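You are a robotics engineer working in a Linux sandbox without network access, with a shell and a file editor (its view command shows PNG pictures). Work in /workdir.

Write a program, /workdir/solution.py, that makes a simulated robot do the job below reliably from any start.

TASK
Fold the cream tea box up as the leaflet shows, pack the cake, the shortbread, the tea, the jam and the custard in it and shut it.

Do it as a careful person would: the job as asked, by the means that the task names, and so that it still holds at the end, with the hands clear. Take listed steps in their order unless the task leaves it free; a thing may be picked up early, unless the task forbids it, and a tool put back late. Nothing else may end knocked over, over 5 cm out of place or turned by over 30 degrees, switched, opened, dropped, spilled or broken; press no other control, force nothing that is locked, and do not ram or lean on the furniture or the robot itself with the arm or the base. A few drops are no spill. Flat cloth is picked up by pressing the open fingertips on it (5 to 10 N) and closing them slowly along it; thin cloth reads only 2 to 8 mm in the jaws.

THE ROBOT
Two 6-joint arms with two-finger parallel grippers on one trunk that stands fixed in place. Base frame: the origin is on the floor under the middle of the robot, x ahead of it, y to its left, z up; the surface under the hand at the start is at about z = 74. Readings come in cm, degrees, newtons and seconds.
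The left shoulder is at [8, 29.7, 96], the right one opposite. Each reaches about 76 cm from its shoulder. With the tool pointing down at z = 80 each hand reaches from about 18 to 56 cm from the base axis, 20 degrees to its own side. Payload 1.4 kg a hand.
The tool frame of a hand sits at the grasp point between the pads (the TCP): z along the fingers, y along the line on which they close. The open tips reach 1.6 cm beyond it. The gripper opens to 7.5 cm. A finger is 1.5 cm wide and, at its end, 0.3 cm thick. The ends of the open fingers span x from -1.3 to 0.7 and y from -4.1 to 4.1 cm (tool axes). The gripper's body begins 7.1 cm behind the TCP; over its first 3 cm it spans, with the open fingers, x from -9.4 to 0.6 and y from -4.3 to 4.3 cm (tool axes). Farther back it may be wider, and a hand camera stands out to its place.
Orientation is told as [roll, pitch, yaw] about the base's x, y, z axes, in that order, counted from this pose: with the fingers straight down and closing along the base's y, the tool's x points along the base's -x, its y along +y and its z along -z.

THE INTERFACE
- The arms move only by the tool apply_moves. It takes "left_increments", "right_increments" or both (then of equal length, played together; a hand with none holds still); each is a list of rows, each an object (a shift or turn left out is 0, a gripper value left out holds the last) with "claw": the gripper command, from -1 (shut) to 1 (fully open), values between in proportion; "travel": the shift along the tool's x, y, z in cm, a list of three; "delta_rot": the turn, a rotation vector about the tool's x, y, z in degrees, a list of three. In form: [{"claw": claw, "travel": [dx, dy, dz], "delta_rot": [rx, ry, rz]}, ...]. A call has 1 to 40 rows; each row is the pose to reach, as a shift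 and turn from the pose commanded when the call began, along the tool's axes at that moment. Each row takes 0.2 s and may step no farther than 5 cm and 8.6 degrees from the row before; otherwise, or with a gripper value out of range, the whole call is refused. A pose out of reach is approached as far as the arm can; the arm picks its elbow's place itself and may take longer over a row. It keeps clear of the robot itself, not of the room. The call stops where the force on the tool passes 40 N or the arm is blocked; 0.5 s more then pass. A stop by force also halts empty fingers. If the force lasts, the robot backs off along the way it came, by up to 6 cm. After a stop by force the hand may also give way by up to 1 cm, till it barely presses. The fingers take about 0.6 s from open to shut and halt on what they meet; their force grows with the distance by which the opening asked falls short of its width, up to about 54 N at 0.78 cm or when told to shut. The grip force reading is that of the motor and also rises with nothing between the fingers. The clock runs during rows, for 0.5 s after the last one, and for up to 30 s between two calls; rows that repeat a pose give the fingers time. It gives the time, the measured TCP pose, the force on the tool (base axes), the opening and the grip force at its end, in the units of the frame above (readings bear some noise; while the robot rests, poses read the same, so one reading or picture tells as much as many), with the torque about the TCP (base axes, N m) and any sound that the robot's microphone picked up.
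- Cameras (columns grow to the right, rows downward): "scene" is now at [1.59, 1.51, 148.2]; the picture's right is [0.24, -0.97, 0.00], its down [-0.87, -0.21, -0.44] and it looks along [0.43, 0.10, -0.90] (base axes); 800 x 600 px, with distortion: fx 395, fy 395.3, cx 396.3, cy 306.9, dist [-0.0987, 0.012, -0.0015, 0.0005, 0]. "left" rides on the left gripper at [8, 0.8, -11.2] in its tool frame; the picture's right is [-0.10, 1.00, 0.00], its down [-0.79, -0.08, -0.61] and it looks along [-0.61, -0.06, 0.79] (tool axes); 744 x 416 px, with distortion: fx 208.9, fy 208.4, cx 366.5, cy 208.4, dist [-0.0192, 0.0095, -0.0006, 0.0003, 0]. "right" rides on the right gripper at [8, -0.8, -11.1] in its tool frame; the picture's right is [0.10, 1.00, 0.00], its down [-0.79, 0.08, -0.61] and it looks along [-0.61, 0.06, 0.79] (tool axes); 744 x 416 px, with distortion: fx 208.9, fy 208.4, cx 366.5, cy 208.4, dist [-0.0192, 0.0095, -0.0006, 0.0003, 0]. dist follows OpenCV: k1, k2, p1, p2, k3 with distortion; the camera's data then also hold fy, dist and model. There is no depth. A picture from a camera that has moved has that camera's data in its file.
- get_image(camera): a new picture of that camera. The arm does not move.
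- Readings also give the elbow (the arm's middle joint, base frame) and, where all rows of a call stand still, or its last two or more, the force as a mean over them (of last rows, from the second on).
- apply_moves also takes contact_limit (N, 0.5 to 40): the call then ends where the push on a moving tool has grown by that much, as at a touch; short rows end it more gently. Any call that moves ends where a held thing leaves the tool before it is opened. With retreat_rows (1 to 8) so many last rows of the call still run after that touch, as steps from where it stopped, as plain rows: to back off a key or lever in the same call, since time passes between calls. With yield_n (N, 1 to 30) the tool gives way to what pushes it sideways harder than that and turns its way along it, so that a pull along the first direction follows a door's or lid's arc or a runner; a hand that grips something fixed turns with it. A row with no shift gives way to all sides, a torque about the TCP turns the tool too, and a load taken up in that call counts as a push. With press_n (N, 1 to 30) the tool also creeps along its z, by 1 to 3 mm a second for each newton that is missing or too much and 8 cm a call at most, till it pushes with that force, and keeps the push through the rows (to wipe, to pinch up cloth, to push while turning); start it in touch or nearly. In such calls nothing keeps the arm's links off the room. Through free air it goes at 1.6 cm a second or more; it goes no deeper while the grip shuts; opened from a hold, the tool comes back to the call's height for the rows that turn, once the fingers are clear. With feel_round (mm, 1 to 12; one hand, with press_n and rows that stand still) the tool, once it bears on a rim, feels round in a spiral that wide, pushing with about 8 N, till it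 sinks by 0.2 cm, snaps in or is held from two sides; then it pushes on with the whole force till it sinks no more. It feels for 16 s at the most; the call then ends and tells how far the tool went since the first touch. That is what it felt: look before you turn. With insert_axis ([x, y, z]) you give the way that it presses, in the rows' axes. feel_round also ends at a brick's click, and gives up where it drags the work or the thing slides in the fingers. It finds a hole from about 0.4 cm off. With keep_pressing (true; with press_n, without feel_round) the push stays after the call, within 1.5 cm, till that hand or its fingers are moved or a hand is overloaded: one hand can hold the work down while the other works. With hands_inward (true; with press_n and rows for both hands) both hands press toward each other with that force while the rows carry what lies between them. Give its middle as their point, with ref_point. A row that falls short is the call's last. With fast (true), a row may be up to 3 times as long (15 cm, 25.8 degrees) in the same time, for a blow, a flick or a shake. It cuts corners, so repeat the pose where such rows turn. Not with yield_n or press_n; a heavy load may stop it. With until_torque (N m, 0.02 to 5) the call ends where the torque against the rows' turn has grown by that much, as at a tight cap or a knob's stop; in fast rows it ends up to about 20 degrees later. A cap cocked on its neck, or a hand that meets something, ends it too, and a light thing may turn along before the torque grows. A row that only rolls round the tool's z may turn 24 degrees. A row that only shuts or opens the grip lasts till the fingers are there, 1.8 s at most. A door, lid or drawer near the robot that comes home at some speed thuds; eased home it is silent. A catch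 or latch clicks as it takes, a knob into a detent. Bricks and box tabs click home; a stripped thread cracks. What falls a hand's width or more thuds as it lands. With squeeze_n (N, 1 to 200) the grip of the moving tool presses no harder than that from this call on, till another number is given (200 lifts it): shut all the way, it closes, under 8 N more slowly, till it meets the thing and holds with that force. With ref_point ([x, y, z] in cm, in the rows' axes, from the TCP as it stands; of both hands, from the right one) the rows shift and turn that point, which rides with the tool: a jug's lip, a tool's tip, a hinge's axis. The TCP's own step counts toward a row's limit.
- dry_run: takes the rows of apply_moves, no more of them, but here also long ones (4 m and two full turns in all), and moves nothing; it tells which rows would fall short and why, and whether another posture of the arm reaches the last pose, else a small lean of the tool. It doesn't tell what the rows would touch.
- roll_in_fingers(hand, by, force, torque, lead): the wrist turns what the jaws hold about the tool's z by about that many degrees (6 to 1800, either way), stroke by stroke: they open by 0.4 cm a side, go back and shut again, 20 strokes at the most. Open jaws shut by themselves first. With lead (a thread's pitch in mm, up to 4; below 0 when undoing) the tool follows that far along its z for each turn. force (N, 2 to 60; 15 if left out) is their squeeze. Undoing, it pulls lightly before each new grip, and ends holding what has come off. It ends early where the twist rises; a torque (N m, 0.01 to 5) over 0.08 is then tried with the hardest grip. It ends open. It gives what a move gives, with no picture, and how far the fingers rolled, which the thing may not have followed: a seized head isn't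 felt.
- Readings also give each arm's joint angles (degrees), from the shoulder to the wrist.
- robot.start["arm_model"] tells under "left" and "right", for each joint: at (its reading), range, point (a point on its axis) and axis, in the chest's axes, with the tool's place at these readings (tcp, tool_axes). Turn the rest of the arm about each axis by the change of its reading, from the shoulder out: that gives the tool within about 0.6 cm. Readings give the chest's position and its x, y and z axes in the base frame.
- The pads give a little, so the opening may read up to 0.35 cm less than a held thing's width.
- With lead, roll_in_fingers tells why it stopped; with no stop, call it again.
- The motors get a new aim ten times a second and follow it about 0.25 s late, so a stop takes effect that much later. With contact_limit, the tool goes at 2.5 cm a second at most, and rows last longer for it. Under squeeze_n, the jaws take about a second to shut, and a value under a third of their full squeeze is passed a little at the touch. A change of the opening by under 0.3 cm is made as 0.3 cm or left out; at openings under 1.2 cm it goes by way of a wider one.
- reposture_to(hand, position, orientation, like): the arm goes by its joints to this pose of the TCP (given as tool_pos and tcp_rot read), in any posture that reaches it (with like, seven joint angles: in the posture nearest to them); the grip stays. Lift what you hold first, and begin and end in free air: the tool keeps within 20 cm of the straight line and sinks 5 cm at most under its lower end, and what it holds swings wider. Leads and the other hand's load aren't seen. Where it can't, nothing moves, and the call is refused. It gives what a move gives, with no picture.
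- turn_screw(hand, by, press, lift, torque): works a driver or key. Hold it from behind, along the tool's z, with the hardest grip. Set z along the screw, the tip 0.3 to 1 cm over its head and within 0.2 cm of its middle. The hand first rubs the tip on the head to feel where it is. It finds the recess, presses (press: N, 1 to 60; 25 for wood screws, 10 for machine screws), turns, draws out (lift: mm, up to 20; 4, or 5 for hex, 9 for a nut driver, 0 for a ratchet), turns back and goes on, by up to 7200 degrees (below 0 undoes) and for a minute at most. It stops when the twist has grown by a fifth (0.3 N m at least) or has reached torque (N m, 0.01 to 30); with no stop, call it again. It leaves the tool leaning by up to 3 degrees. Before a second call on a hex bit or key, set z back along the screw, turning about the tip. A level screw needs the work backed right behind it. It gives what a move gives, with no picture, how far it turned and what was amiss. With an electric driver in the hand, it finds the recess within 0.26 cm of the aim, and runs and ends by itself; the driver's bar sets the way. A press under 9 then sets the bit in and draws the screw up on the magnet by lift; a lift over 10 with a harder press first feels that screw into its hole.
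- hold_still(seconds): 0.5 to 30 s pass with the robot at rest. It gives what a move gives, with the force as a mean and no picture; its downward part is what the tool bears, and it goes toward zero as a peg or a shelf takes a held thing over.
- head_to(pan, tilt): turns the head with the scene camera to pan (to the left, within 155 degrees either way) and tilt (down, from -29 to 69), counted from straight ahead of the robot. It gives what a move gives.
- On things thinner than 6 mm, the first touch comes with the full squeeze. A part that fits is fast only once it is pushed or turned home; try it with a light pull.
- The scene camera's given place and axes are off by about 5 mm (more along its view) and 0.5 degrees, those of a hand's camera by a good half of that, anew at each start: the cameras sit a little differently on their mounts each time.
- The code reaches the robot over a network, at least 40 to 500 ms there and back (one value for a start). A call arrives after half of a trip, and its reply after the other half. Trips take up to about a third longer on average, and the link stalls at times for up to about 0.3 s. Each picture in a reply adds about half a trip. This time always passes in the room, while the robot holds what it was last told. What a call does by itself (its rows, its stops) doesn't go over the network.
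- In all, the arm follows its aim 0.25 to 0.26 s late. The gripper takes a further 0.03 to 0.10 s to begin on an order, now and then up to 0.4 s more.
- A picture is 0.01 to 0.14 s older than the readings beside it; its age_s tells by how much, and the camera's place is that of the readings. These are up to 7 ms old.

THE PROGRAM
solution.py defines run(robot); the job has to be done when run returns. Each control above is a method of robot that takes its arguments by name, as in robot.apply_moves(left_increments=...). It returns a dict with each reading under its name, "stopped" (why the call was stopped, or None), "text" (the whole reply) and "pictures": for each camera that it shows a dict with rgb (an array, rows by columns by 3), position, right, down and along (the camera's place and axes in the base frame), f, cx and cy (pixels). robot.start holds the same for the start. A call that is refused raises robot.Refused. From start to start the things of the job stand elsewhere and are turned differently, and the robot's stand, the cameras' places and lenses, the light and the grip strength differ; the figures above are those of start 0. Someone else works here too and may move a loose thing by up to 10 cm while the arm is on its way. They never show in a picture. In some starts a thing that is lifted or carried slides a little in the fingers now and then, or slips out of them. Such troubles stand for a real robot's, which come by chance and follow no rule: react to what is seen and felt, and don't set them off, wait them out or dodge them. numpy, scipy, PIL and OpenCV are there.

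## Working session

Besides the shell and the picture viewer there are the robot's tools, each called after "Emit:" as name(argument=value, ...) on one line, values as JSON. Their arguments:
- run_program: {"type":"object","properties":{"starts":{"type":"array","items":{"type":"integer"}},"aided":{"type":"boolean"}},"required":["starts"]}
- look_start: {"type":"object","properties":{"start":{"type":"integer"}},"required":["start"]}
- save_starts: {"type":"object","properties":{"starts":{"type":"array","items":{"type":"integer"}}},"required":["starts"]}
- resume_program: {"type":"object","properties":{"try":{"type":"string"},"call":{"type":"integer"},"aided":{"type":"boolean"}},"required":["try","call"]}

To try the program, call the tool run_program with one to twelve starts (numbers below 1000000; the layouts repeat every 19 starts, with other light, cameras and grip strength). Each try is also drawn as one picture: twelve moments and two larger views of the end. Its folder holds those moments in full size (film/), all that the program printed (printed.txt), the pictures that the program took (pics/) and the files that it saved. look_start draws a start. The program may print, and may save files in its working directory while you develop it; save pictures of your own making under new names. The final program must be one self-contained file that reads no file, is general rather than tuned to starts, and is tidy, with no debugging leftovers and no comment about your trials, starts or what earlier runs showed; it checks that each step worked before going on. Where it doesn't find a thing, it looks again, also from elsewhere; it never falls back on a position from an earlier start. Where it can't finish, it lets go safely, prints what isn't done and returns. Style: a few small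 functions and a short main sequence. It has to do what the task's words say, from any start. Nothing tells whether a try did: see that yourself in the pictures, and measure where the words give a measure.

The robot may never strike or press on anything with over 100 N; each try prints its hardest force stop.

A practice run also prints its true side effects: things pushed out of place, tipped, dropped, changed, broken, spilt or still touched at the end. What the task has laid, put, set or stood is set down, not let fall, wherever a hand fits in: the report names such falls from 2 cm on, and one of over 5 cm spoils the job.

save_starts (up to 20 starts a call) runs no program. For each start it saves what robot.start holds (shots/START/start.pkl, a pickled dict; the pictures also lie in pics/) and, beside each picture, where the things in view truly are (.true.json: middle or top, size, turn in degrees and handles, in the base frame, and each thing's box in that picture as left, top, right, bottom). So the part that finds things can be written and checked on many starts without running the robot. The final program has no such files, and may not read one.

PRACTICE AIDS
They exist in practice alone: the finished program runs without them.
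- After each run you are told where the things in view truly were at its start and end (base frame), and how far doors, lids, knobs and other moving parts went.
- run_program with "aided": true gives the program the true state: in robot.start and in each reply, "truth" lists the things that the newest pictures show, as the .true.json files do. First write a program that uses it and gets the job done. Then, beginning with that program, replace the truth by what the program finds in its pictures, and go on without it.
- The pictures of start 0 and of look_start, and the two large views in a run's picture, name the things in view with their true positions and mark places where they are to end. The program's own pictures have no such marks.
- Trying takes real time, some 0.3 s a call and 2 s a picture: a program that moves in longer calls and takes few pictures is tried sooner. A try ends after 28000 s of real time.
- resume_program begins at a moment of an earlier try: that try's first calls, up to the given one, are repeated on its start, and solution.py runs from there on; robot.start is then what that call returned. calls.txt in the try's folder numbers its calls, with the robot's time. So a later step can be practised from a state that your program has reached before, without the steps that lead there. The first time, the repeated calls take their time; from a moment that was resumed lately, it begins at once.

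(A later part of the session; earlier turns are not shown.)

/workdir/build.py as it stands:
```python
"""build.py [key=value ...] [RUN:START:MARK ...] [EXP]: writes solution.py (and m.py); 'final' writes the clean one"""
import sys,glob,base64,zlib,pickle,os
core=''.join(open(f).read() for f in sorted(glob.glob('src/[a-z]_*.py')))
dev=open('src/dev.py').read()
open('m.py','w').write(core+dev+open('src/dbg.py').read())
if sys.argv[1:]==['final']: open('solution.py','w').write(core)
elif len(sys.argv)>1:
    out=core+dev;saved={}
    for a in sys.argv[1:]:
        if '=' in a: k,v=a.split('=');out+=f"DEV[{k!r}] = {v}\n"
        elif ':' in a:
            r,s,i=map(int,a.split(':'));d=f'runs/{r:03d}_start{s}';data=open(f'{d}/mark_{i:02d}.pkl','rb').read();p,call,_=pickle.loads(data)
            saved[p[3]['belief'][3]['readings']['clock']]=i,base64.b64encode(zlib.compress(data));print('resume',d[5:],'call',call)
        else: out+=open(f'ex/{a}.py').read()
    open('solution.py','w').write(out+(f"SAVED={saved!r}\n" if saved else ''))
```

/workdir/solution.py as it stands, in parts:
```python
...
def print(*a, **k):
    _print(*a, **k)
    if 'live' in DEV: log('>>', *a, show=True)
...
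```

```bash
cd /workdir && cat src/d_prep.py
```

```text
# ---------------------------------------------------------------- looking and getting ready

PARK = {'left': Way(np.array([25, 45, 98]), frame(DOWN, -X_AXIS)),
        'right': Way(np.array([22, -48, 98]), frame(DOWN, -X_AXIS))}
FINGERS_GIVE = 0.45
CLOSE_IN, FARTHER_OUT = 36.5, 39
FOLDING_Y, PACKING_Y = -11, -1


def park(rig, *hands):
    for hand in hands:
        rig.go(hand, PARK[hand.side]._replace(opening=hand.opening), 18)


def leaning(hand, point, camera=None, opening=0):
    """A waypoint with the fingers as nearly upright as the arm's reach allows, and the camera toward a given side."""
    return hand.leaned(Way(point, frame(DOWN, -hand.outward(point) if camera is None else camera), opening))


def let_go(rig):
    """Opens any pinch and lifts both hands off the work. A hand that is held up tries again after the other."""
    hands = list(rig.hands)
    for hand in itertools.islice(hands, 5):
        try:
            hand.opening = float(hand.reading('opening'))
            way = hand.aimed()._replace(opening=min(hand.opening + 1.5, OPEN))
            rig.move(hand, [way, hand.raised(way, 12)], 1.5, squeeze_n=200)
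        except (Stopped, rig.robot.Refused) as why:
            print(f'The {hand.side} hand was held up on its way out: {why}')
            hand.restart()
            hands.append(hand)


def attempt(rig, task, act):
    """What an action returns. If it is stopped, the hands let go."""
    try:
        return act()
    except Stopped as why:
        print(f'Stopped while trying to {task}: {why}')
        let_go(rig)


def persist(rig, task, act, check, tries=5):
    """Acts until a check finds the task done."""
    for _ in range(tries):
        attempt(rig, task, act)
        if attempt(rig, task, check):
            return
    raise GiveUp(f'could not {task}')


def find_box(rig, names=(), guesses=()):
    """Seeks the box all over the table with the head camera, turning the head if need be."""
    belief = rig.belief
    park(rig, *rig.hands)
    for pan, tilt in ((3, 62), (-15, 62), (3, 50), (20, 62)):
        rig.note(rig.robot.head_to(pan=pan, tilt=tilt))
        camera = rig.picture('scene')
        pose, match = find_blank(camera, belief.x[Belief.ANGLES])
        if match > 0.3:
            belief.relocate(pose)
            if belief.bears_out([camera], names, guesses):
                return
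    raise GiveUp('could not find the box')


def look(rig, hand, names=(), guesses=()):
    """Measures the box anew with the head's and a hand's camera. The named creases may have moved far."""
    belief = rig.belief
    belief.loosen(Belief.POSE, [0.5, 0.5, 0.025])
    belief.loosen(Belief.ANGLES, np.where(np.abs(belief.x[Belief.ANGLES]) > 0.1, 0.025, 0.01) * belief.loose)
    if not belief.bears_out([rig.picture('scene'), rig.picture(hand.side)], names, guesses):
        find_box(rig, names, guesses)


def calibrate(rig, hand, views):
    """Learns an arm's errors from pictures of the flat blank. A view is an offset from the box and a heading."""
    def take(offset, heading):
        point = rig.spot(0, 0) + offset
        rig.go(hand, leaning(hand, point, spin(Z_AXIS, heading) @ -hand.outward(point), OPEN), offset[2])
        cameras.append(rig.picture(hand.side))
        rig.belief.fit(cameras[-1:])

    cameras = []
    for view in views:
        attempt(rig, 'look at the blank', lambda: take(view[:3], view[3]))
    if len(cameras) > 1:
        rig.belief.fit_fingertips(cameras)


def press(rig, hand, way, newtons, height=9):
    """Sets the fingertips on the card and leaves them pressing."""
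    rig.reach(hand, way.shifted(1.2 * Z_AXIS), height)
    rig.move(hand, [way.pressing(push) for push in np.linspace(0, newtons, 7)], 0.35, 2)


def rolled(rig, point, roll):
    """A waypoint for shut fingers, with the hand rolled about the box's X by so many degrees."""
    x = rig.belief.box()[1][:, 0]
    return Way(point, spin(x, roll) @ frame(DOWN, -x))


def hold(rig, hand, x, y, roll, newtons=20):
    """Pins the card to the table, unless the hand is doing that there already."""
    point = rig.spot(x, y, CARD)
    if not hand.torque.any() or np.linalg.norm((hand.where() - point)[:2]) > 1:
        other, side = (rig.right, -1) if hand is rig.left else (rig.left, 1)
        if side * (other.where() - point) @ rig.belief.box()[1][:, 1] < 19:
            rig.go(other, leaning(other, rig.spot(0, y + 24 * side, 12), -X_AXIS, other.opening), 12)
        press(rig, hand, rolled(rig, point, roll), newtons)


def feel(rig, hand, x, y):
    """Learns how high the fingertips truly are by touching the flat blank."""
    def touch():
        press(rig, hand, leaning(hand, rig.spot(x, y, CARD)), 10, 5)
        miss = rig.belief.fit_touch(hand.side, TABLE + CARD - 0.12)
        rig.rise(hand, 5)
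        return miss < 0.4

    for _ in range(4):
        if attempt(rig, 'feel the blank', touch):
            break


def drag_box(rig, goal):
    """Slides the card under both hands' fingertips to a place, and squares it up on the way."""
    def tips():
        return np.array([complex(*hand.where()[:2]) for hand in rig.hands])

    centre, yaw, goal = complex(*rig.belief.x[:2]), rig.belief.x[2], complex(*goal)
    grips = (tips() - centre) * np.exp(-1j * yaw)
    for _ in range(9):
        now, plans = centre + grips * np.exp(1j * yaw), {}
        distance = np.abs(goal + grips - now).max()
        if distance < 0.5:
            break
        share = min(1, 5 / distance)
        steps = centre + share * (goal - centre) + grips * np.exp(1j * yaw * (1 - share)) - now
        headings = steps / np.maximum(np.abs(steps), 0.5)
        for hand, step, heading, roll in zip(rig.hands, steps, headings, (-20, 20)):
            loaded = hand.aimed()._replace(force=np.array([5 * heading.real, 5 * heading.imag, -11]))
            way = rolled(rig, loaded.point + [step.real, step.imag, 0], roll)._replace(force=loaded.force)
            plans[hand] = hand.rows([loaded]) + hand.rows([way], abs(step) / 5.5 + 0.001)
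        rig.play(plans)
        reached = tips() - FINGERS_GIVE * headings
        yaw = np.angle(np.diff(reached) / np.diff(grips))[0]
        centre = (reached - grips * np.exp(1j * yaw)).mean()
        rig.belief.x[Belief.POSE] = centre.real, centre.imag, yaw
    rig.play({hand: hand.rows([hand.aimed()._replace(point=hand.where()).pressing(11)]) for hand in rig.hands})


def slide_box(rig, goal, lead):
    """Brings the box to a place, square to the robot, with the left hand at Y = lead."""
    def there():
        return (np.abs(rig.belief.x[Belief.POSE] - [*goal, 0]) < [0.9, 1.5, 0.06]).all()

    def act():
        for hand, y, roll in zip(rig.hands, (lead, lead - 21), (-20, 20)):
            hold(rig, hand, np.clip(35 - rig.spot(0, y)[0], -5, 5), y, roll, 11)
        rig.belief.loosen(Belief.POSE, [0.7, 0.7, 0.04])
        if np.linalg.norm(rig.belief.x[:2] - goal) < 4:
            drag_box(rig, np.add(goal, [0, -4]))  # card that only turns slips under the fingers
        drag_box(rig, goal)
        for hand in rig.hands:
            rig.rise(hand, 9)

    def check():
        park(rig, rig.left)
        look(rig, rig.right)
        return there()

    if not there():
        persist(rig, 'slide the box into place', act, check, 8)


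# ---------------------------------------------------------------- moving treats

GRASP_HEIGHT, FINGER_ROOM, SOFT = 0.45, 0.35, 4
CLEAR_OF_BOX, CLEAR_OF_CHEST, UPRIGHT_REACH = 18.5, 26.5, 46
CHEST_RIM, CHEST_MARGIN = (13.6, 83.9 - TABLE), 2.5
INSIDE_WALLS = (9.35, 7.4)


def locate(rig, treat, camera=None):
    """Finds a treat with the head camera, else with the left hand's from above several places. False if it can't."""
    def from_above(place):
        rig.go(hand, leaning(hand, np.r_[place, TABLE + 18], None, OPEN), 18)
        return find_treat(rig.picture(hand.side), treat)

    hand = rig.left
    if camera is None:
        park(rig, hand)
    pose = find_treat(camera or rig.picture('scene'), treat)
    places = [(30, 28), (44, 28), (44, 12), (30, 12), (36, -2), (45, -1), (56, 6), (57, 22)]
    for place in places:
        if pose is None:
            pose = attempt(rig, f'look for the {treat.name}', lambda: from_above(place))
    if pose is not None:
        rig.treats[treat] = pose
    return pose is not None


def seek(rig, treat, camera=None):
    if not locate(rig, treat, camera):
        raise GiveUp(f'could not find the {treat.name}')


def inset(rig, points):
    """How far points lie inside the box's walls, seen from above."""
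    origin, axes = rig.belief.box()
    return (INSIDE_WALLS - np.abs((points[..., :2] - origin[:2]) @ axes[:2, :2])).min(-1)


def is_boxed(rig, treat):
    return rig.belief.angle('front') > 45 and inset(rig, rig.treats[treat]) > 0


def foot(rig, treat):
    """The middle of a treat's underside."""
    return np.r_[rig.treats[treat][:2], TABLE + CARD * (inset(rig, rig.treats[treat]) > 0)]


@functools.cache
def hand_points(opening):
    return np.vstack([part + k * (np.roll(part, shift, 0) - part)
                      for part in hand_shape(opening) for shift in (1, 2, 4) for k in (0, 0.33, 0.67)])


def hand_at(way):
    """Points all over the hand at a waypoint, with their heights counted from the table."""
    return hand_points(way.opening) @ way.axes.T + way.tcp() - TABLE * Z_AXIS


def chest_room(way):
    """How far the hand, coming down to a waypoint, stays from the robot's chest."""
    return np.hypot(*np.maximum(hand_at(way)[:, ::2] - CHEST_RIM, 0).T).min() - CHEST_MARGIN


def nearest_treat(rig, way, but):
    """How near the hand at a waypoint comes to any treat but one, and to which."""
    def distance(treat):
        pose = rig.treats[treat]
        local = np.abs((points - [*pose[:2], 0]) @ turn(Z_AXIS * pose[2]))
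        return np.linalg.norm(np.maximum(local - np.multiply(treat.size, [0.5, 0.5, 1]), 0), axis=1).min()

    points = hand_at(way)
    return min((distance(treat), treat) for treat in rig.treats if treat != but)


def crowding(rig, way, treat):
    """How much room the hand lacks, coming down to a treat: to the chest, the table, the box and the other treats."""
    points, apart = hand_at(way), nearest_treat(rig, way, treat)[0]
    room = [chest_room(way), points[hand_points(way.opening)[:, 2] < 0, 2].min() - 0.5, apart]
    if rig.belief.angle('front') > 45:
        insets = inset(rig, points[points[:, 2] < 6])
        room.append(insets.min() if is_boxed(rig, treat) else -1 - insets.max())
    return max(0, 1.5 - min(room)) + 2 * (apart < FINGER_ROOM)


def straddles(rig, hand, treat, any_way):
    """Waypoints at which the fingers are on both sides of a treat, each with a measure of its awkwardness."""
    point = foot(rig, treat) + GRASP_HEIGHT * Z_AXIS
    out = hand.outward(point)
    step, rolls = (15, [0]) if treat.is_round() else (90 if any_way else 180, range(-21, 22, 3))
    yaw = np.arctan2(out[1], out[0]) if treat.is_round() else rig.treats[treat][2]
    for heading in range(0, 360, step):
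        along, across = (turn(Z_AXIS * yaw) @ spin(Z_AXIS, heading)).T[:2]
        width = treat.size[heading % 180 == 0]
        cost = (width != treat.size[1]) / (OPEN - width) - 0.1 * along @ out
        for pitch, roll in np.radians(list(itertools.product(range(-24, 55, 3), rolls))):
            lean = abs(pitch) + 2.2 * abs(roll)
            overlap = treat.size[2] - GRASP_HEIGHT - 0.75 * lean - abs(roll) * width / 2
            if along @ out > -0.35 and width < 6.8 and overlap > 0.4:
                axes = frame(DOWN + np.tan(pitch) * along + np.tan(roll) * across, -along)
                tips = point + 0.75 * (lean * Z_AXIS + pitch * along)
                for opening in {OPEN, min(OPEN, width + 1.3)}:
                    yield cost + lean + 0.45 / (opening - width), Way(tips, axes, opening)
                if pitch > 0.9:
                    yield cost + lean + 1, Way(tips - 0.6 * along, axes, OPEN)


def grasp(rig, hand, treat, any_way):
    """The least awkward and least crowded waypoint for closing on a treat, or None if all are out of reach."""
    best = np.inf, None
    for cost, way in sorted(straddles(rig, hand, treat, any_way), key=lambda choice: choice[0]):
        if cost < best[0]:
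            cost += crowding(rig, way, treat)
            if cost < best[0] and hand.reaches(way):
                best = cost, way
    return best[1]


def nudge(rig, hand, treat):
    """Pushes a far treat's end, so that it turns lengthwise to the arm."""
    pose = rig.treats[treat]
    middle = np.r_[pose[:2], TABLE + 0.9]
    out = hand.outward(middle)
    along, across = (axis * np.sign(axis @ out) for axis in turn(Z_AXIS * pose[2]).T[:2])
    end = middle + along * (treat.size[0] / 2 - 1.2) - across * treat.size[1] / 2
    way = leaning(hand, end + 2.5 * across, np.cross(Z_AXIS, out))
    rig.reach(hand, way.shifted(3 * Z_AXIS - 4.5 * across))
    rig.trace(hand, [way.shifted(-k * across) for k in (4.5, 3, 1.5, 0, 2)], 1)


def close_look(rig, hand, treat, any_way):
    """Looks at a treat and its neighbours from just above it. Returns the waypoint for closing on it."""
    way = grasp(rig, hand, treat, any_way)
    if way:
        height = 6 if is_boxed(rig, treat) else 3.8 + 12 * (1 + way.axes[2, 2])
        rig.reach(hand, way._replace(opening=OPEN).shifted(height * Z_AXIS), 8)
        camera, expected = rig.picture(hand.side), rig.treats[treat]
        seen = {other: find_treat(camera, other, pose) for other, pose in rig.treats.items()
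                if np.linalg.norm((pose - expected)[:2]) < 8}
        if seen[treat] is None and not is_boxed(rig, treat):
            raise Stopped(f'the {treat.name} is not where it was seen')
        rig.treats.update((other, pose) for other, pose in seen.items() if pose is not None)
        if way.axes[2, 2] > -0.85:  # from so low down, this camera judges distance worse than the head's
            out = hand.outward(way.point)
            rig.treats[treat] -= out * np.clip((rig.treats[treat] - expected) @ out, -1.5, 1.5)
        way = grasp(rig, hand, treat, any_way)
    if not way:
        if not treat.is_round():
            nudge(rig, hand, treat)
        raise Stopped(f'the {treat.name} lay out of reach')
    return way


def close_on(rig, hand, way, treat):
    """Shuts the fingers on a treat. They may overshoot a touch, so they feel for a soft one by ever smaller gaps."""
    def close(opening, rest):
        hand.opening = opening
        rig.move(hand, [way._replace(opening=opening)], rest=rest, squeeze_n=treat.squeeze)
        return hand.reading('gripper_force')

    for gap in np.arange(0.4, -0.3, -0.04) if treat.squeeze < SOFT else ():
        close(treat.size[1] + gap + 0.5, 2)
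        if close(treat.size[1] + gap, 2) > treat.squeeze:
            break
    close(0, 8)


def pick(rig, hand, treat, any_way, make_room):
    """Closes on a treat, after moving a neighbour that is in the way. Returns that waypoint, for the treat's foot."""
    way = close_look(rig, hand, treat, any_way)
    apart, neighbour = nearest_treat(rig, way, treat)
    if make_room and apart < FINGER_ROOM and not is_boxed(rig, neighbour):
        set_aside(rig, neighbour, make_room=False)
        way = close_look(rig, hand, treat, any_way)
    rig.reach(hand, way.shifted((5.5 if is_boxed(rig, treat) else 3.5) * Z_AXIS), 0)
    rig.trace(hand, [way.shifted(k * Z_AXIS) for k in (1.5, 0)], 1)
    if (hand.where() - way.point)[2] > 0.9:
        raise Stopped(f'a finger is held up beside the {treat.name}')
    close_on(rig, hand, way, treat)
    along, miss = unit(way.axes[:, 0] * [1, 1, 0]), foot(rig, treat) - hand.where()
    return Way(foot(rig, treat), way.axes, 0, TIP + way.axes.T @ (along * (along @ miss) + Z_AXIS * miss[2]))


def put(rig, hand, way, height, gate=None):
    """Carries what the fingers hold at a height, straight on from a gate if one is given, and sets it down."""
    def held():
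        if hand.reading('gripper_force') < 1:
            rig.wait(3)
        if hand.reading('opening') < 1.2:
            raise Lost('the fingers are empty')

    def above(point, z):
        return way._replace(point=np.r_[point[:2], z])

    held()
    rig.move(hand, [hand.raised(hand.aimed(way.on), height)])
    held()
    rig.reach(hand, above(way.point if gate is None else gate, TABLE + height), height)
    if gate is not None:
        held()
        rig.move(hand, [above(way.point, TABLE + height)])
    for over in (3.2, 1.8, 0.7, -0.1):
        held()
        rig.trace(hand, [way.shifted(over * Z_AXIS)])
        if (hand.where(way.on) - way.point)[2] > over + 1.2:
            raise Stopped('something is in the way underneath')
    held()
    hand.opening = float(hand.reading('opening'))
    way = way._replace(opening=hand.opening + 0.9)
    rig.move(hand, [way], rest=3)
    rig.move(hand, [way.shifted(3 * Z_AXIS), hand.raised(way, height + 1)], 1.5, squeeze_n=200)


def move_treat(rig, treat, route, height, any_way=False, make_room=True):
    """Takes a treat to the waypoint and by the gate that `route` gives for its grasp. If stopped, takes it back."""
    start = pick(rig, rig.left, treat, any_way, make_room)
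    goal, gate = route(start)
    try:
        put(rig, rig.left, goal, height, gate)
    except Stopped as why:
        if not isinstance(why, Lost):
            put(rig, rig.left, start, height + 1)
        raise
    swing = rotvec_of(goal.axes @ start.axes.T)[2]
    rig.treats[treat] = np.r_[goal.point[:2], rig.treats[treat][2] + swing]
    return True


def turned_to(way, point, camera):
    """A waypoint moved to a point and swung round, so that the camera is toward a given side."""
    return way._replace(point=point, axes=frame(DOWN, camera) @ frame(DOWN, way.axes[:, 0]).T @ way.axes)


def table_room(camera):
    """For each cell of a 1 cm grid, how far it lies inside the table's edge."""
    wood = table_map(camera, likeness(camera, *WOOD_COLOUR), 1, 0) > 0.5
    wood = cv2.morphologyEx(wood.astype(np.uint8), cv2.MORPH_OPEN, np.ones((3, 3)))
    table = max(cv2.findContours(wood, cv2.RETR_EXTERNAL, cv2.CHAIN_APPROX_SIMPLE)[0], key=cv2.contourArea)
    return cv2.distanceTransform(cv2.fillConvexPoly(0 * wood, cv2.convexHull(table), 1), cv2.DIST_L2, 5)


def is_handy(rig, places, margin=0):
    """Whether treats at these places are clear of the work on the box, and in reach of the upright left hand."""
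    clear = (places[..., :2] - margin > (CLEAR_OF_CHEST, CLEAR_OF_BOX)).all(-1)
    return clear & (rig.left.distance(places) < UPRIGHT_REACH - margin)


def set_aside(rig, treat, make_room=True):
    """Moves a treat to a handy place on the table, well apart from the others. A leaning hand needs a far one."""
    def route(way):
        hand, places = rig.left, table_grid(1, 0)
        places = places[(rig.table > 4.5) & is_handy(rig, places, 1.5)]
        others = np.array([pose[:2] for other, pose in rig.treats.items() if other != treat])
        apart = np.linalg.norm(places[:, None, :2] - others, axis=2).min(1)
        merit = 20 * np.minimum(apart, 9) + places[:, 0] * np.sign(way.axes[2, 2] + 0.95) - np.abs(places[:, 1] - 30)
        for place in places[np.argsort(-merit)]:
            goal = turned_to(way, place, -hand.outward(place))
            if chest_room(goal) > 1.5 and all(hand.solve(goal.shifted(k * Z_AXIS)) is not None for k in (0, 5)):
                return goal, None
        return way, None

    move_treat(rig, treat, route, 3.8, True, make_room)


def clear_the_way(rig, treats=TREATS):
    """Finds treats, and sets aside those that are in the way of the work or too far off to be packed."""
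    def is_fine(treat):
        return is_handy(rig, rig.treats[treat]) or is_boxed(rig, treat)

    park(rig, rig.left)
    camera = rig.picture('scene')
    rig.table = table_room(camera)
    for treat in treats:
        seek(rig, treat, camera)
    for treat in sorted(treats, key=lambda treat: rig.left.distance(rig.treats[treat])):
        if not is_fine(treat):
            persist(rig, f'set the {treat.name} aside', lambda: set_aside(rig, treat),
                    lambda: seek(rig, treat) or is_fine(treat), 9)


def get_ready(rig):
    """Finds the blank, learns the arms' errors, makes room and slides the blank to where both hands reach it."""
    find_box(rig)
    calibrate(rig, rig.right, [(0, -6, 12, 0), (0, -10, 6, 60), (0, -12, 6, -60), (0, 0, 5, 0)])
    park(rig, rig.right)
    calibrate(rig, rig.left, [(0, 18, 12, 0), (-2, 16, 6, 60), (0, 14, 6, -50)])
    clear_the_way(rig)
    slide_box(rig, (CLOSE_IN, FOLDING_Y), 11)
    calibrate(rig, rig.right, [(6, -4, 4, 0), (-3, 4, 4, 70), (2, -14, 5, 70), (-3, -22, 5, -70)])
    for x, y in ((0, -20), (0, -3)):
        feel(rig, rig.right, x, y)
    park(rig, rig.right)
    calibrate(rig, rig.left, [(5, 12, 5, -70), (-4, 8, 5, 70), (-4, 4, 4, 0)])
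    feel(rig, rig.left, 0, 11)
    look(rig, rig.left)
```

```bash
cd /workdir && cat src/e_fold.py src/f_pack.py
```

```text
# ---------------------------------------------------------------- folding

class Bend(NamedTuple):
    """How far, how hard and how long a crease is bent, and the least angle at which it must stay."""
    end: float
    newtons: float
    seconds: float
    need: float


SIDE, WING, FLAP = Bend(150, 17, 30, 86), Bend(163, 4, 15, 90), Bend(110, 4, 0, 40)
EARS = {'front': Bend(158, 1, 4, 76), 'back': Bend(165, 1, 10, 86)}


def inspect(rig, hand, y, names=(), guesses=(), camera=-X_AXIS):
    """Draws a hand back to where it hides nothing, and measures creases. Returns the sum of their angles."""
    rig.go(hand, leaning(hand, rig.spot(1, y, 12), camera, hand.opening), 10)
    look(rig, hand, names, guesses)
    return sum(map(rig.belief.angle, names))


class Crease:
    """A level crease of a panel, with waypoints in the plane across it: out from the crease, and up."""

    def __init__(self, rig, name, along=0):
        _, point, out, outline = BLANK.PANELS[name]
        axes, lengthwise = rig.belief.box()[1], np.abs([out[1], out[0], 0])
        self.length = ((np.array(outline) - point) @ out).max() - 0.3 * (name == 'inner')
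        self.origin = rig.spot(*point, CARD / 2) + along * axes @ lengthwise
        self.out, self.camera = axes @ [*out, 0], -axes @ lengthwise
        self.outer = np.sign(frame(DOWN, self.camera)[:, 1] @ self.out)

    def way(self, place, gap, finger, roll=0, force=(0, 0)):
        """Puts a fingertip (1 the outer, -1 the inner) at a place, with the hand rolled inward by so many radians."""
        axes = frame(self.out * np.sin(roll) + DOWN * np.cos(roll), self.camera)
        return Way(self.origin + place[0] * self.out + place[1] * Z_AXIS, axes, gap,
                   np.array([0, self.outer * finger * gap / 2, 1.6]), force[0] * self.out + force[1] * Z_AXIS)

    def span(self, inner, outer, force=(0, 0)):
        """Puts both fingertips at their places."""
        gap = np.subtract(outer, inner)
        return self.way(inner, np.hypot(*gap), -1, np.arctan2(gap[1], gap[0]), force)


def polar(radius, degrees):
    return radius * np.array([np.cos(np.radians(degrees)), np.sin(np.radians(degrees))])


def pry(rig, hand, crease, start, end=56, nips=(0.35, 0.7, 1.05)):
    """Bends a flat panel up: one finger presses behind the crease, the other catches the edge, and the hand rolls."""
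    edge = polar(crease.length, start)
    back, bite = min(2.2, 6.85 - edge[0]), min(0.9, edge[1] + 0.42)

    def stance(degrees, opening=0):
        span = polar(crease.length, degrees) + [back - 0.2, 0]
        gap, roll = np.sqrt(span @ span - bite ** 2), np.arctan2(span[1], span[0]) - np.arcsin(bite / np.hypot(*span))
        return crease.way((0.2 - back, CARD / 2), max(gap, opening), -1, roll, (0, -20))._replace(opening=opening)

    astride, pinch = crease.way((OPEN / 4 - back, CARD / 2), OPEN, -0.5, -0.045), stance(start)
    press(rig, hand, astride, 20, 7)
    for nip in nips:
        rig.move(hand, [pinch._replace(opening=2 * abs(pinch.on[1]) - nip)], 1, 2, squeeze_n=200)
        if hand.reading('gripper_force') > 9:
            break
    hand.opening = 0
    rig.move(hand, [stance(degrees) for degrees in np.linspace(start + 2, end, 10)], 1.5, squeeze_n=12)
    hand.opening = float(hand.reading('opening'))
    rig.move(hand, [stance(end, OPEN), astride.pressing(20)], 1.5, squeeze_n=200)
    rig.rise(hand, 8)


def crease_over(rig, hand, crease, start, bend):
    """Pushes a raised panel over with the outer finger, first by its edge, then by its face, and holds it there."""
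    edge, radius, end = polar(crease.length, start), crease.length - 1.4, bend.end
    low = np.clip(edge[1] - 1.8, 0.2, radius)

    def face(degrees, off=0.2, push=4):
        return crease.way(polar(radius, degrees) + polar(off, degrees - 90), 3, 1, force=polar(push, degrees + 90))

    rig.reach(hand, crease.way(edge + [1.2, 1], OPEN, 1), 7)
    rig.trace(hand, [crease.way((edge[0] + 1.2, low), OPEN, 1)])
    ways = [crease.way((edge[0], low), OPEN, 1, force=(push, 0)) for push in (0, -4)]
    for degrees in np.arange(start + 8, 75, 8):
        out, up = polar(crease.length, degrees)
        ways.append(crease.way((out, min(low + up - edge[1], radius)), 5, 1, force=(-4, 2)))
    rig.move(hand, ways, 0.7)
    push = 3
    for degrees in np.r_[np.arange(90, end - 5, 11), end]:
        for _ in range(3 if 105 < degrees < 140 else 1):
            way = face(degrees, push=push)
            rig.trace(hand, [way])
            if degrees < 105 or np.linalg.norm(hand.where(way.on) - way.point) < 0.6:
                break
            push = min(push + 1.2, 8)
    rig.move(hand, [face(end, push=bend.newtons)], 1)
    rig.wait(bend.seconds)
    rig.move(hand, [face(degrees, 0.4, 0) for degrees in np.linspace(end, 92, 5)]
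             + [crease.way((1.5, up), 3, 1) for up in (radius + 1, 8)])


def fold_panel(rig, name, along, holder, bend):
    """Creases a flat panel with the right hand till it stays up at an angle, while the left one holds the card."""
    ends, enough = itertools.count(bend.end + 6, 6), itertools.chain((16, 15, 14), itertools.cycle((10, 18)))

    def act():
        hold(rig, rig.left, *holder)
        crease, angle = Crease(rig, name, along), max(rig.belief.angle(name), 0)
        if angle < next(enough):
            pry(rig, rig.right, crease, angle)
        else:
            end = min(next(ends), 174) if angle > 32 else bend.end
            crease_over(rig, rig.right, crease, max(angle, 15), bend._replace(end=end))

    def check():
        aside, camera = {SIDE: (-15, -Y_AXIS), WING: (-32, -Y_AXIS), FLAP: (-34, -X_AXIS)}[bend]
        ears = [child for child in BLANK.NAMES if BLANK.PANELS[child][0] == name]
        shapes = [(angle, *[ear] * len(ears)) for angle in range(0, 115, 4)
                  for ear in ((0, -15, -30, -45) if ears and angle > 75 else (0,))]
        inspect(rig, rig.right, aside, [name] + ears, shapes, camera)
        return rig.belief.angle(name) > bend.need

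    persist(rig, f'fold the {name}', act, check, 14)


def swing_ear(rig, hand, s, t, bend):
    """Swings an ear in, pinches it against its side and sets that upright. s and t are the signs of its X and Y."""
    box = rig.belief.box()[1]
    axes = frame(DOWN * np.cos(0.58) - t * box[:, 1] * np.sin(0.58), t * box[:, 1])
    outer = np.sign(axes[:, 1] @ box[:, 0]) * s

    def way(inward, ahead, gap, finger, z=1.6, force=(0, 0)):
        """Puts a finger's leading edge so far inward of the ear's crease, and ahead of it along the unfolded ear."""
        return Way(rig.spot(s * (9.65 - inward), t * (7.82 + ahead), z), axes, gap,
                   np.array([-0.6, outer * finger * gap / 2, 1.6]), box @ [-s * force[0], t * force[1], 0])

    def arc(degrees, radius, finger):
        ahead, inward = polar(radius, degrees) + polar(1, degrees - 90) * [0.5, 0.15]
        gap = 4 if finger > 0 else inward + np.interp(degrees, (120, 135), (3.3, 0.25))
        return way(inward, ahead, gap, finger, force=polar(bend.newtons, -degrees))

    rig.reach(hand, way(-5, 2.8, 7, 1, 6.5), 8)
    rig.trace(hand, [way(-5, 2.8, 7, 1), way(-3, 3.6, 5.5, 1)], 1)
    rig.trace(hand, [arc(degrees, 4.7, 1) for degrees in (0, 15, 30, 45, 60, 75, 90, 100, 110)], 3)
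    rig.move(hand, [arc(75, 4.7, 1), arc(50, 4.9, 1), way(3, 6, 4, 1), way(1.8, 6, 5.1, -1)])
    for group in ((40, 70, 90), (105, 120), np.linspace(135, bend.end, 3)):
        rig.trace(hand, [arc(degrees, np.interp(degrees, (70, 135), (2.8, 4.2)), -1) for degrees in group], 3)
    rig.wait(bend.seconds)
    easing = [arc(degrees, 4.2, -1).pressing(0) for degrees in (145, 130, 110, 90, 65)]
    rig.move(hand, easing + [way(3.8, 3.5, 7, -1, 8)])
    if t > 0:
        rig.move(hand, [way(-2.6, -4, 0, 1, 8)])
        rig.trace(hand, [way(inward, -4, 0, 1, 4.1, (1, 0)) for inward in (-2.6, -1.4, -0.4)], 1)
        rig.move(hand, [way(-2, -4, 0, 1, z) for z in (4.1, 8)])


def fold_ears(rig, hand, helper, holder, end):
    """Folds in the two ears at the front or the back end."""
    t, bend = 1 if end == 'front' else -1, EARS[end]
    for s, side in ((1, 'left'), (-1, 'right')):
        name = f'{side} {end} ear'

        def act():
            hold(rig, helper, *holder)
            swing_ear(rig, hand, s, t, bend)

        def check():
            return inspect(rig, hand, 16 * t, [name], range(-50, 115, 5)) > bend.need

        persist(rig, f'fold the {name}', act, check)


def scoop_front(rig, hand):
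    """Scoops the front up with the outer finger and bends it over the ears."""
    crease = Crease(rig, 'front')
    rig.reach(hand, crease.way((12.3, 2), OPEN, 1, -0.7), 8)
    rig.trace(hand, [crease.way(place, OPEN, 1, -0.7) for place in ((12.3, 0.25), (11.9, -0.4))], 1)
    rig.move(hand, [crease.way((9.2, -0.4), OPEN, 1, -0.7)], 1)
    rig.move(hand, [crease.way(polar(9, degrees), OPEN - degrees / 29, 1, degrees / 290 - 0.7)
                    for degrees in (10, 20, 30, 45, 60, 75, 85)], 1.5)
    arc = [crease.way(polar(4.1, degrees) + [0.8, 5.4], 4.5, 1, -0.4) for degrees in (115, 135, 155, 175)]
    rig.trace(hand, arc)
    rig.wait(3)
    rig.move(hand, arc[::-1] + [crease.way(place, 4.5, 1, -0.4) for place in ((4, 9), (6, 12))])


def inner_point(front, curl, off=0.2):
    """In the front crease's plane: where to push the inner wall, which is curled over by so many degrees."""
    return (polar(5.31, front) + polar(0.67, front + min(0.7 * curl, 85))
            + polar(np.interp(curl, (50, 90), (3.3, 3.9)), front + curl) + polar(off, front + curl - 90))


def roll_front(rig, hand):
    """Rolls the inner wall over the ears with the inner finger, while the outer one backs the front wall."""
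    crease = Crease(rig, 'front')
    start, rest = rig.belief.angle('front'), rig.belief.angle('top') + rig.belief.angle('inner')

    def level(front, curl, off=0.2, push=0):
        place = inner_point(front, curl, off)
        gap = min(6, np.interp(curl, (110, 145), (1.4, 0.4)) - place[0]) if curl > 100 else 6
        return crease.way(place, gap, -1, force=(0, -push))

    def cupped(curl):
        place = inner_point(87, curl)
        return crease.span(place, (0.45, min(3.8, place[1])), (0, -2))

    curls = np.arange(155, max(rest + 13, 47), -14)[::-1]
    if rest < 75:
        rig.reach(hand, level(start, rest, 2.5).shifted(Z_AXIS), 12)
        uptake = np.linspace((start, rest), (max(start, 76), max(rest + 8, 42)), 3)
        rig.trace(hand, [level(*angles) for angles in uptake], 1)
        ways = [level(np.interp(curl, (60, 130), (78, 87)), curl, push=2) for curl in curls]
    else:
        behind = [crease.way(polar(4, front) + [0.3, 0], OPEN, 1, -0.75) for front in np.linspace(start, 87, 3)]
        rig.reach(hand, behind[0].shifted(3.5 * crease.out), 12)
        rig.trace(hand, behind)
        ways = [cupped(curl) for curl in np.r_[min(rest, 125), curls[:-1], 155]]
    for way in ways:
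        rig.trace(hand, [way], squeeze_n=10)
        if (hand.where(way.on) - way.point)[2] > 1.6:
            raise Stopped('the inner wall is caught on the ears')


def pinch_walls(rig, hand, crease):
    """Squeezes the front and inner walls together, rocking the tabs off the floor. True if a light squeeze did it."""
    hand.opening = 0
    for squeeze, height, roll in ((8, 1.7, 0), (16, 1.7, 0), (28, 1.9, -0.16), (36, 2, -0.08), (46, 2.2, 0)):
        rig.move(hand, [crease.way((-0.35, height), 0, 0, roll)], 1, 10, squeeze_n=squeeze)
        if hand.reading('opening') < 0.98:
            return squeeze < 20


def lock_tabs(rig, hand):
    """Pinches the walls together, so that the tabs are over their slots, and wipes the inner wall down."""
    crease, clicks = Crease(rig, 'front'), rig.clicks
    for _ in range(4):
        if pinch_walls(rig, hand, crease):
            break
        hand.opening = float(hand.reading('opening'))
        rig.move(hand, [crease.way((0.2, 1.9), hand.opening + 0.9, 1)], 1, 3, squeeze_n=200)
    if not 0.7 < hand.reading('opening') < 1:
        raise Stopped('the two walls are not together between the fingers')
    for newtons in (10, 16, 22):
        if rig.clicks == clicks:
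            rig.move(hand, [crease.way((-0.35, 0.3), 0, 0, force=(0, -newtons))], 1, 3, squeeze_n=16)


def release_front(rig, hand, helper):
    """Eases off, opens the fingers inside the box and lifts them out, while the other hand holds the box down."""
    crease, hand.trim = Crease(rig, 'front'), np.zeros(6)
    rig.move(hand, [hand.aimed()._replace(point=hand.where())], rest=2)
    rig.move(helper, [helper.aimed().pressing(20)])
    hand.opening = float(hand.reading('opening'))
    low, gap = hand.where()[2] - TABLE, max(hand.opening, 1.5)
    stages = ((0.4, low, gap), (0.9, low + 0.5, 7), (0.9, max(low + 2, 8), 7))
    rig.move(hand, [crease.way((out, up), gap, 1) for out, up, gap in stages], 1.5, squeeze_n=200)


def seat_tabs(rig, hand):
    """Presses the front wall's top down, so that the tabs go right home."""
    way = leaning(hand, rig.spot(0, 7.6, 5.6), rig.belief.box()[1][:, 1], 1.5)
    rig.reach(hand, way.shifted(1.2 * Z_AXIS))
    for newtons in (3, 12, 20, 26):
        rig.move(hand, [way.pressing(newtons)], 1, 3)
    rig.rise(hand, 10)


FRONT = ['front', 'top', 'inner']
FRONT_SHAPES = [(0, top, 0) for top in range(0, 30, 5)] + [(90, 90, 90), (90, 79, 101)] + [
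    (front, 0.6 * curl, 0.4 * curl) for front in range(20, 91, 10) for curl in range(20, 150, 15)]


def lift_front_edge(rig, holder):
    """Pries the front's free edge up for a finger to get under it, too little to weaken the inner wall's crease."""
    def act():
        hold(rig, rig.right, *holder)
        pry(rig, rig.left, Crease(rig, 'inner', -2.3), max(rig.belief.angle('top'), next(lifts)), 47, [0.3])

    lifts = itertools.count(0, 4)
    for _ in range(3):
        attempt(rig, 'lift the front edge', act)
        if attempt(rig, 'look at it', lambda: inspect(rig, rig.left, 22, ['top'], range(0, 40, 2)) > 4):
            break


def fold_front(rig, holder):
    """Raises the front wall and rolls it over the ears till its tabs click."""
    belief, hand, scoops, rig.clicks = rig.belief, rig.left, itertools.count(), 0

    def slope():
        return sum(map(belief.angle, FRONT))

    def stands():
        rolled_over = inspect(rig, hand, 16, FRONT, FRONT_SHAPES) > 220
        return belief.angle('front') > 84 and (rolled_over or rig.clicks)

    def act():
        if slope() < 20 and next(scoops):
            lift_front_edge(rig, holder)
        hold(rig, rig.right, *holder)
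        if slope() < 55:
            return scoop_front(rig, hand)
        try:
            roll_front(rig, hand)
            lock_tabs(rig, hand)
        except Stopped as why:
            print(f'Stopped while rolling the front wall over: {why}')
        release_front(rig, hand, rig.right)

    def check():
        if stands():
            seat_tabs(rig, hand)
            return stands() and rig.clicks

    persist(rig, 'lock the front wall', act, check, 10)
    belief.lock(FRONT + ['left side', 'right side', 'left front ear', 'right front ear'])


def fold_tray(rig):
    """The leaflet's steps 2 to 5: sides up, ears in, front wall up and rolled over."""
    at_front, at_back = (-2.5, 11, -20), (-2.5, -6.8, 30)
    lift_front_edge(rig, at_back)
    for name, x in (('left side', CLOSE_IN), ('right side', FARTHER_OUT)):
        slide_box(rig, (x, FOLDING_Y), 11)
        fold_panel(rig, name, -4.5, at_front, SIDE)
    fold_ears(rig, rig.right, rig.left, at_front, 'back')
    clear_the_way(rig)
    fold_ears(rig, rig.left, rig.right, at_back, 'front')
    fold_front(rig, at_back)


LID = ['back', 'lid']
LIFTED_SHAPES = [(back, lid) for back in range(0, 40, 3) for lid in range(0, 40 - back, 6)]


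def lid_point(back, lid, reach, off=0):
    """In the back crease's plane: the point so far along the lid, and so far off its outer face."""
    return polar(5.31, back) + polar(reach, back + lid) + polar(off + CARD / 2, back + lid - 90)


def lift_lid(rig, hand):
    """Takes the flap and creases the back wall with it, so that the lid stays clear of the table."""
    hold(rig, rig.left, -2.5, 0, -20)
    crease = Crease(rig, 'back')

    def way(back, gap, depth=2.6):
        slope = min(back - 36, 35)
        return crease.way(lid_point(back, 0, 15.3, -CARD / 2) + polar(depth, slope + 90), gap, 0, np.radians(slope))

    start = max(rig.belief.angle('back'), 0)
    rig.reach(hand, way(start, 4, 6), 8)
    rig.trace(hand, [way(start, 4)])
    rig.move(hand, [way(start, 0)], rest=4, squeeze_n=8)
    rig.move(hand, [way(back, 0) for back in np.linspace(start, 64, 9)])
    rig.move(hand, [way(back, 0) for back in (55, 45, 35, 25, 18)] + [way(18, 3), way(18, 3, 7)], squeeze_n=200)


def crease_lid(rig):
    """Creases the flap, the wings and the back wall while the lid can still be pressed on the table."""
    clear_the_way(rig)
    slide_box(rig, (FARTHER_OUT, PACKING_Y), 1)
    fold_panel(rig, 'flap', -2, (-2.5, -4.5, -25), FLAP)
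    for name, x in (('right wing', FARTHER_OUT), ('left wing', CLOSE_IN)):
        slide_box(rig, (x, PACKING_Y), 1)
        fold_panel(rig, name, -24.3, (-2.1, -9.3, -22, 28), WING)
    persist(rig, 'raise the back wall', lambda: lift_lid(rig, rig.right),
            lambda: inspect(rig, rig.right, -36, LID, LIFTED_SHAPES) > 13)


# ---------------------------------------------------------------- packing and shutting

OVER_THE_WALL = 6.5


def pack_treat(rig, treat):
    """Sets a treat down on its berth, and again if it slipped or is seen off it. At the last, in the box will do."""
    def route(way):
        gate = None if is_boxed(rig, treat) else rig.spot(treat.berth[0], 12.5)
        return turned_to(way, rig.spot(*treat.berth, CARD), -rig.belief.box()[1][:, 0]), gate

    def act():
        inspect(rig, rig.left, 4)
        return move_treat(rig, treat, route, OVER_THE_WALL)

    for tries in range(9):
        clear_the_way(rig, TREATS[TREATS.index(treat):])
        set_down = attempt(rig, f'pack the {treat.name}', act)
        if locate(rig, treat) or set_down:
            off = np.linalg.norm((rig.treats[treat] - rig.spot(*treat.berth))[:2])
            if set_down and off < 1.3 or tries > 2 and is_boxed(rig, treat):
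                return
    raise GiveUp(f'could not pack the {treat.name}')


def pack(rig):
    park(rig, rig.right)
    for treat in TREATS:
        pack_treat(rig, treat)
    attempt(rig, 'look at the box', lambda: inspect(rig, rig.left, 4))


def swing_lid(rig, hand, helper):
    """Scoops the lid up and over till its wings catch behind the ears. The other hand keeps the box from sliding."""
    front, back = Crease(rig, 'front'), Crease(rig, 'back')

    def way(wall, lid, off=0.3):
        roll = np.interp(wall + lid, (40, 100, 160), (-0.9, -0.7, -0.65))
        return back.way(lid_point(wall, lid, np.interp(wall + lid, (40, 100), (12, 7.5)), off), 0, 0, roll)

    rig.go(helper, front.way((2.5, 3.5), 0, 0, -0.7), 9)
    rig.settle(helper, front.way((0.6, 3.5), 0, 0, -0.7))
    rig.go(hand, back.way((23.5, 1.2), 0, 0, -0.9), 16)
    rig.move(hand, [back.way((18.5, 1.2), 0, 0, -0.9), way(15, 0, 3), way(30, 3, 2.5), way(45, 5, 1.2),
                    way(60, 8), way(75, 11), way(88, 15)])
    rig.trace(hand, [way(89, 30), way(89, 45)])
    rig.trace(hand, [way(89, 56), way(89, 64), way(89, 68, 0.1)], 1)


def tuck_flap(rig, hand, helper):
    """Cups the lid's corner, bends the flap in behind the front wall and presses the lid home."""
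    front, back = Crease(rig, 'front'), Crease(rig, 'back')

    def cup(lid, flap, off=0, newtons=0):
        corner = lid_point(89, lid, 15.3, -CARD / 2) * [-1, 1] - [16.3, 0]
        top = corner + polar(-2, 91 - lid) + polar(CARD / 2 + off, 181 - lid)
        face = corner + polar(2.7, 91 - lid - flap) + polar(CARD / 2 + off, 181 - lid - flap)
        return front.span(top, face, (-newtons, 0))

    rig.move(hand, [front.way((5, 4), 0, 0, -0.7), front.way((6, 12), 2, 0, -0.5), cup(64, 55, 2)])
    rig.settle(hand, cup(68, 55, 1.5))
    rig.trace(hand, [cup(69, 55)], 1, 1)
    behind = [back.way(place, 0, 0, -0.5) for place in ((2.5, 7), (1.5, 4))]
    rig.move(helper, [helper.aimed().shifted(1.5 * Z_AXIS), *behind])
    rig.settle(helper, behind[-1])
    rig.trace(helper, [back.way((-0.3, 4.2), 0, 0, -0.5, (-2, 0))], 1, 1)
    rig.trace(hand, [cup(*angles, newtons=2) for angles in
                     ((68, 75), (68, 95), (68, 108), (68, 118), (75, 116), (81, 112))], 1, 1)
    rig.trace(hand, [front.span(top, face, (0, -2)) for top, face in
                     (((-3.8, 7.0), (-1.4, 5.5)), ((-3.9, 6.2), (-0.7, 5.5)), ((-3.9, 5.7), (1.0, 5.5)),
                      ((-3.5, 5.0), (1.4, 4.3)))], 1, 1)
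    rig.rise(hand, 12)
    rig.move(helper, [back.way((3, 8), 0, 0, -0.5)])


LID_SHAPES = [(back, lid) for back in range(20, 91, 10) for lid in range(0, 91, 10)] + [(88, 75), (88, 86)]


def shut(rig):
    """The leaflet's steps 6 to 8: back wall up, wings and flap in, lid shut."""
    def slope():
        return sum(map(rig.belief.angle, LID))

    def act():
        if slope() < 168:
            swing_lid(rig, rig.right, rig.left)
            tuck_flap(rig, rig.left, rig.right)
        else:
            press(rig, rig.left, leaning(rig.left, rig.spot(0, 5.8, 5.6), -X_AXIS), 8, 12)

    def check():
        park(rig, rig.right)
        rig.belief.expect('flap', 88, 5)
        inspect(rig, rig.left, 17, LID, LID_SHAPES)
        camera = rig.picture('scene')
        return slope() > next(enough) and all(find_treat(camera, treat) is None for treat in TREATS[:3])

    enough = itertools.count(181, -1)
    persist(rig, 'shut the lid', act, check)
```

```bash
cd /workdir && python3 build.py final && awk 'length>120{print FILENAME": "FNR": "length}' solution.py; wc -l solution.py; grep -n -i "truth\|open(\|debug\|cheat\|imwrite\|pickle\|start [0-9]" solution.py; python3 -m pyflakes solution.py 2>&1 | head; python3 -c "import solution; print('ok')"; cp solution.py final_v2.py; cp -r src src_v2
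python3 - <<'E'
c=[]
n=11000
for lay in (5,10,1,3,7,9,12,14,16,18,2,6):
    n+=500
    k=n+(lay-n)%19
    c.append(k)
print(c,[k%19 for k in c])
E
```

```text
1936 solution.py
python3.13: No module named pyflakes
ok
[11500, 12018, 12503, 13018, 13516, 14012, 14509, 15005, 15501, 16016, 16513, 17011] [5, 10, 1, 3, 7, 9, 12, 14, 16, 18, 2, 6]
```

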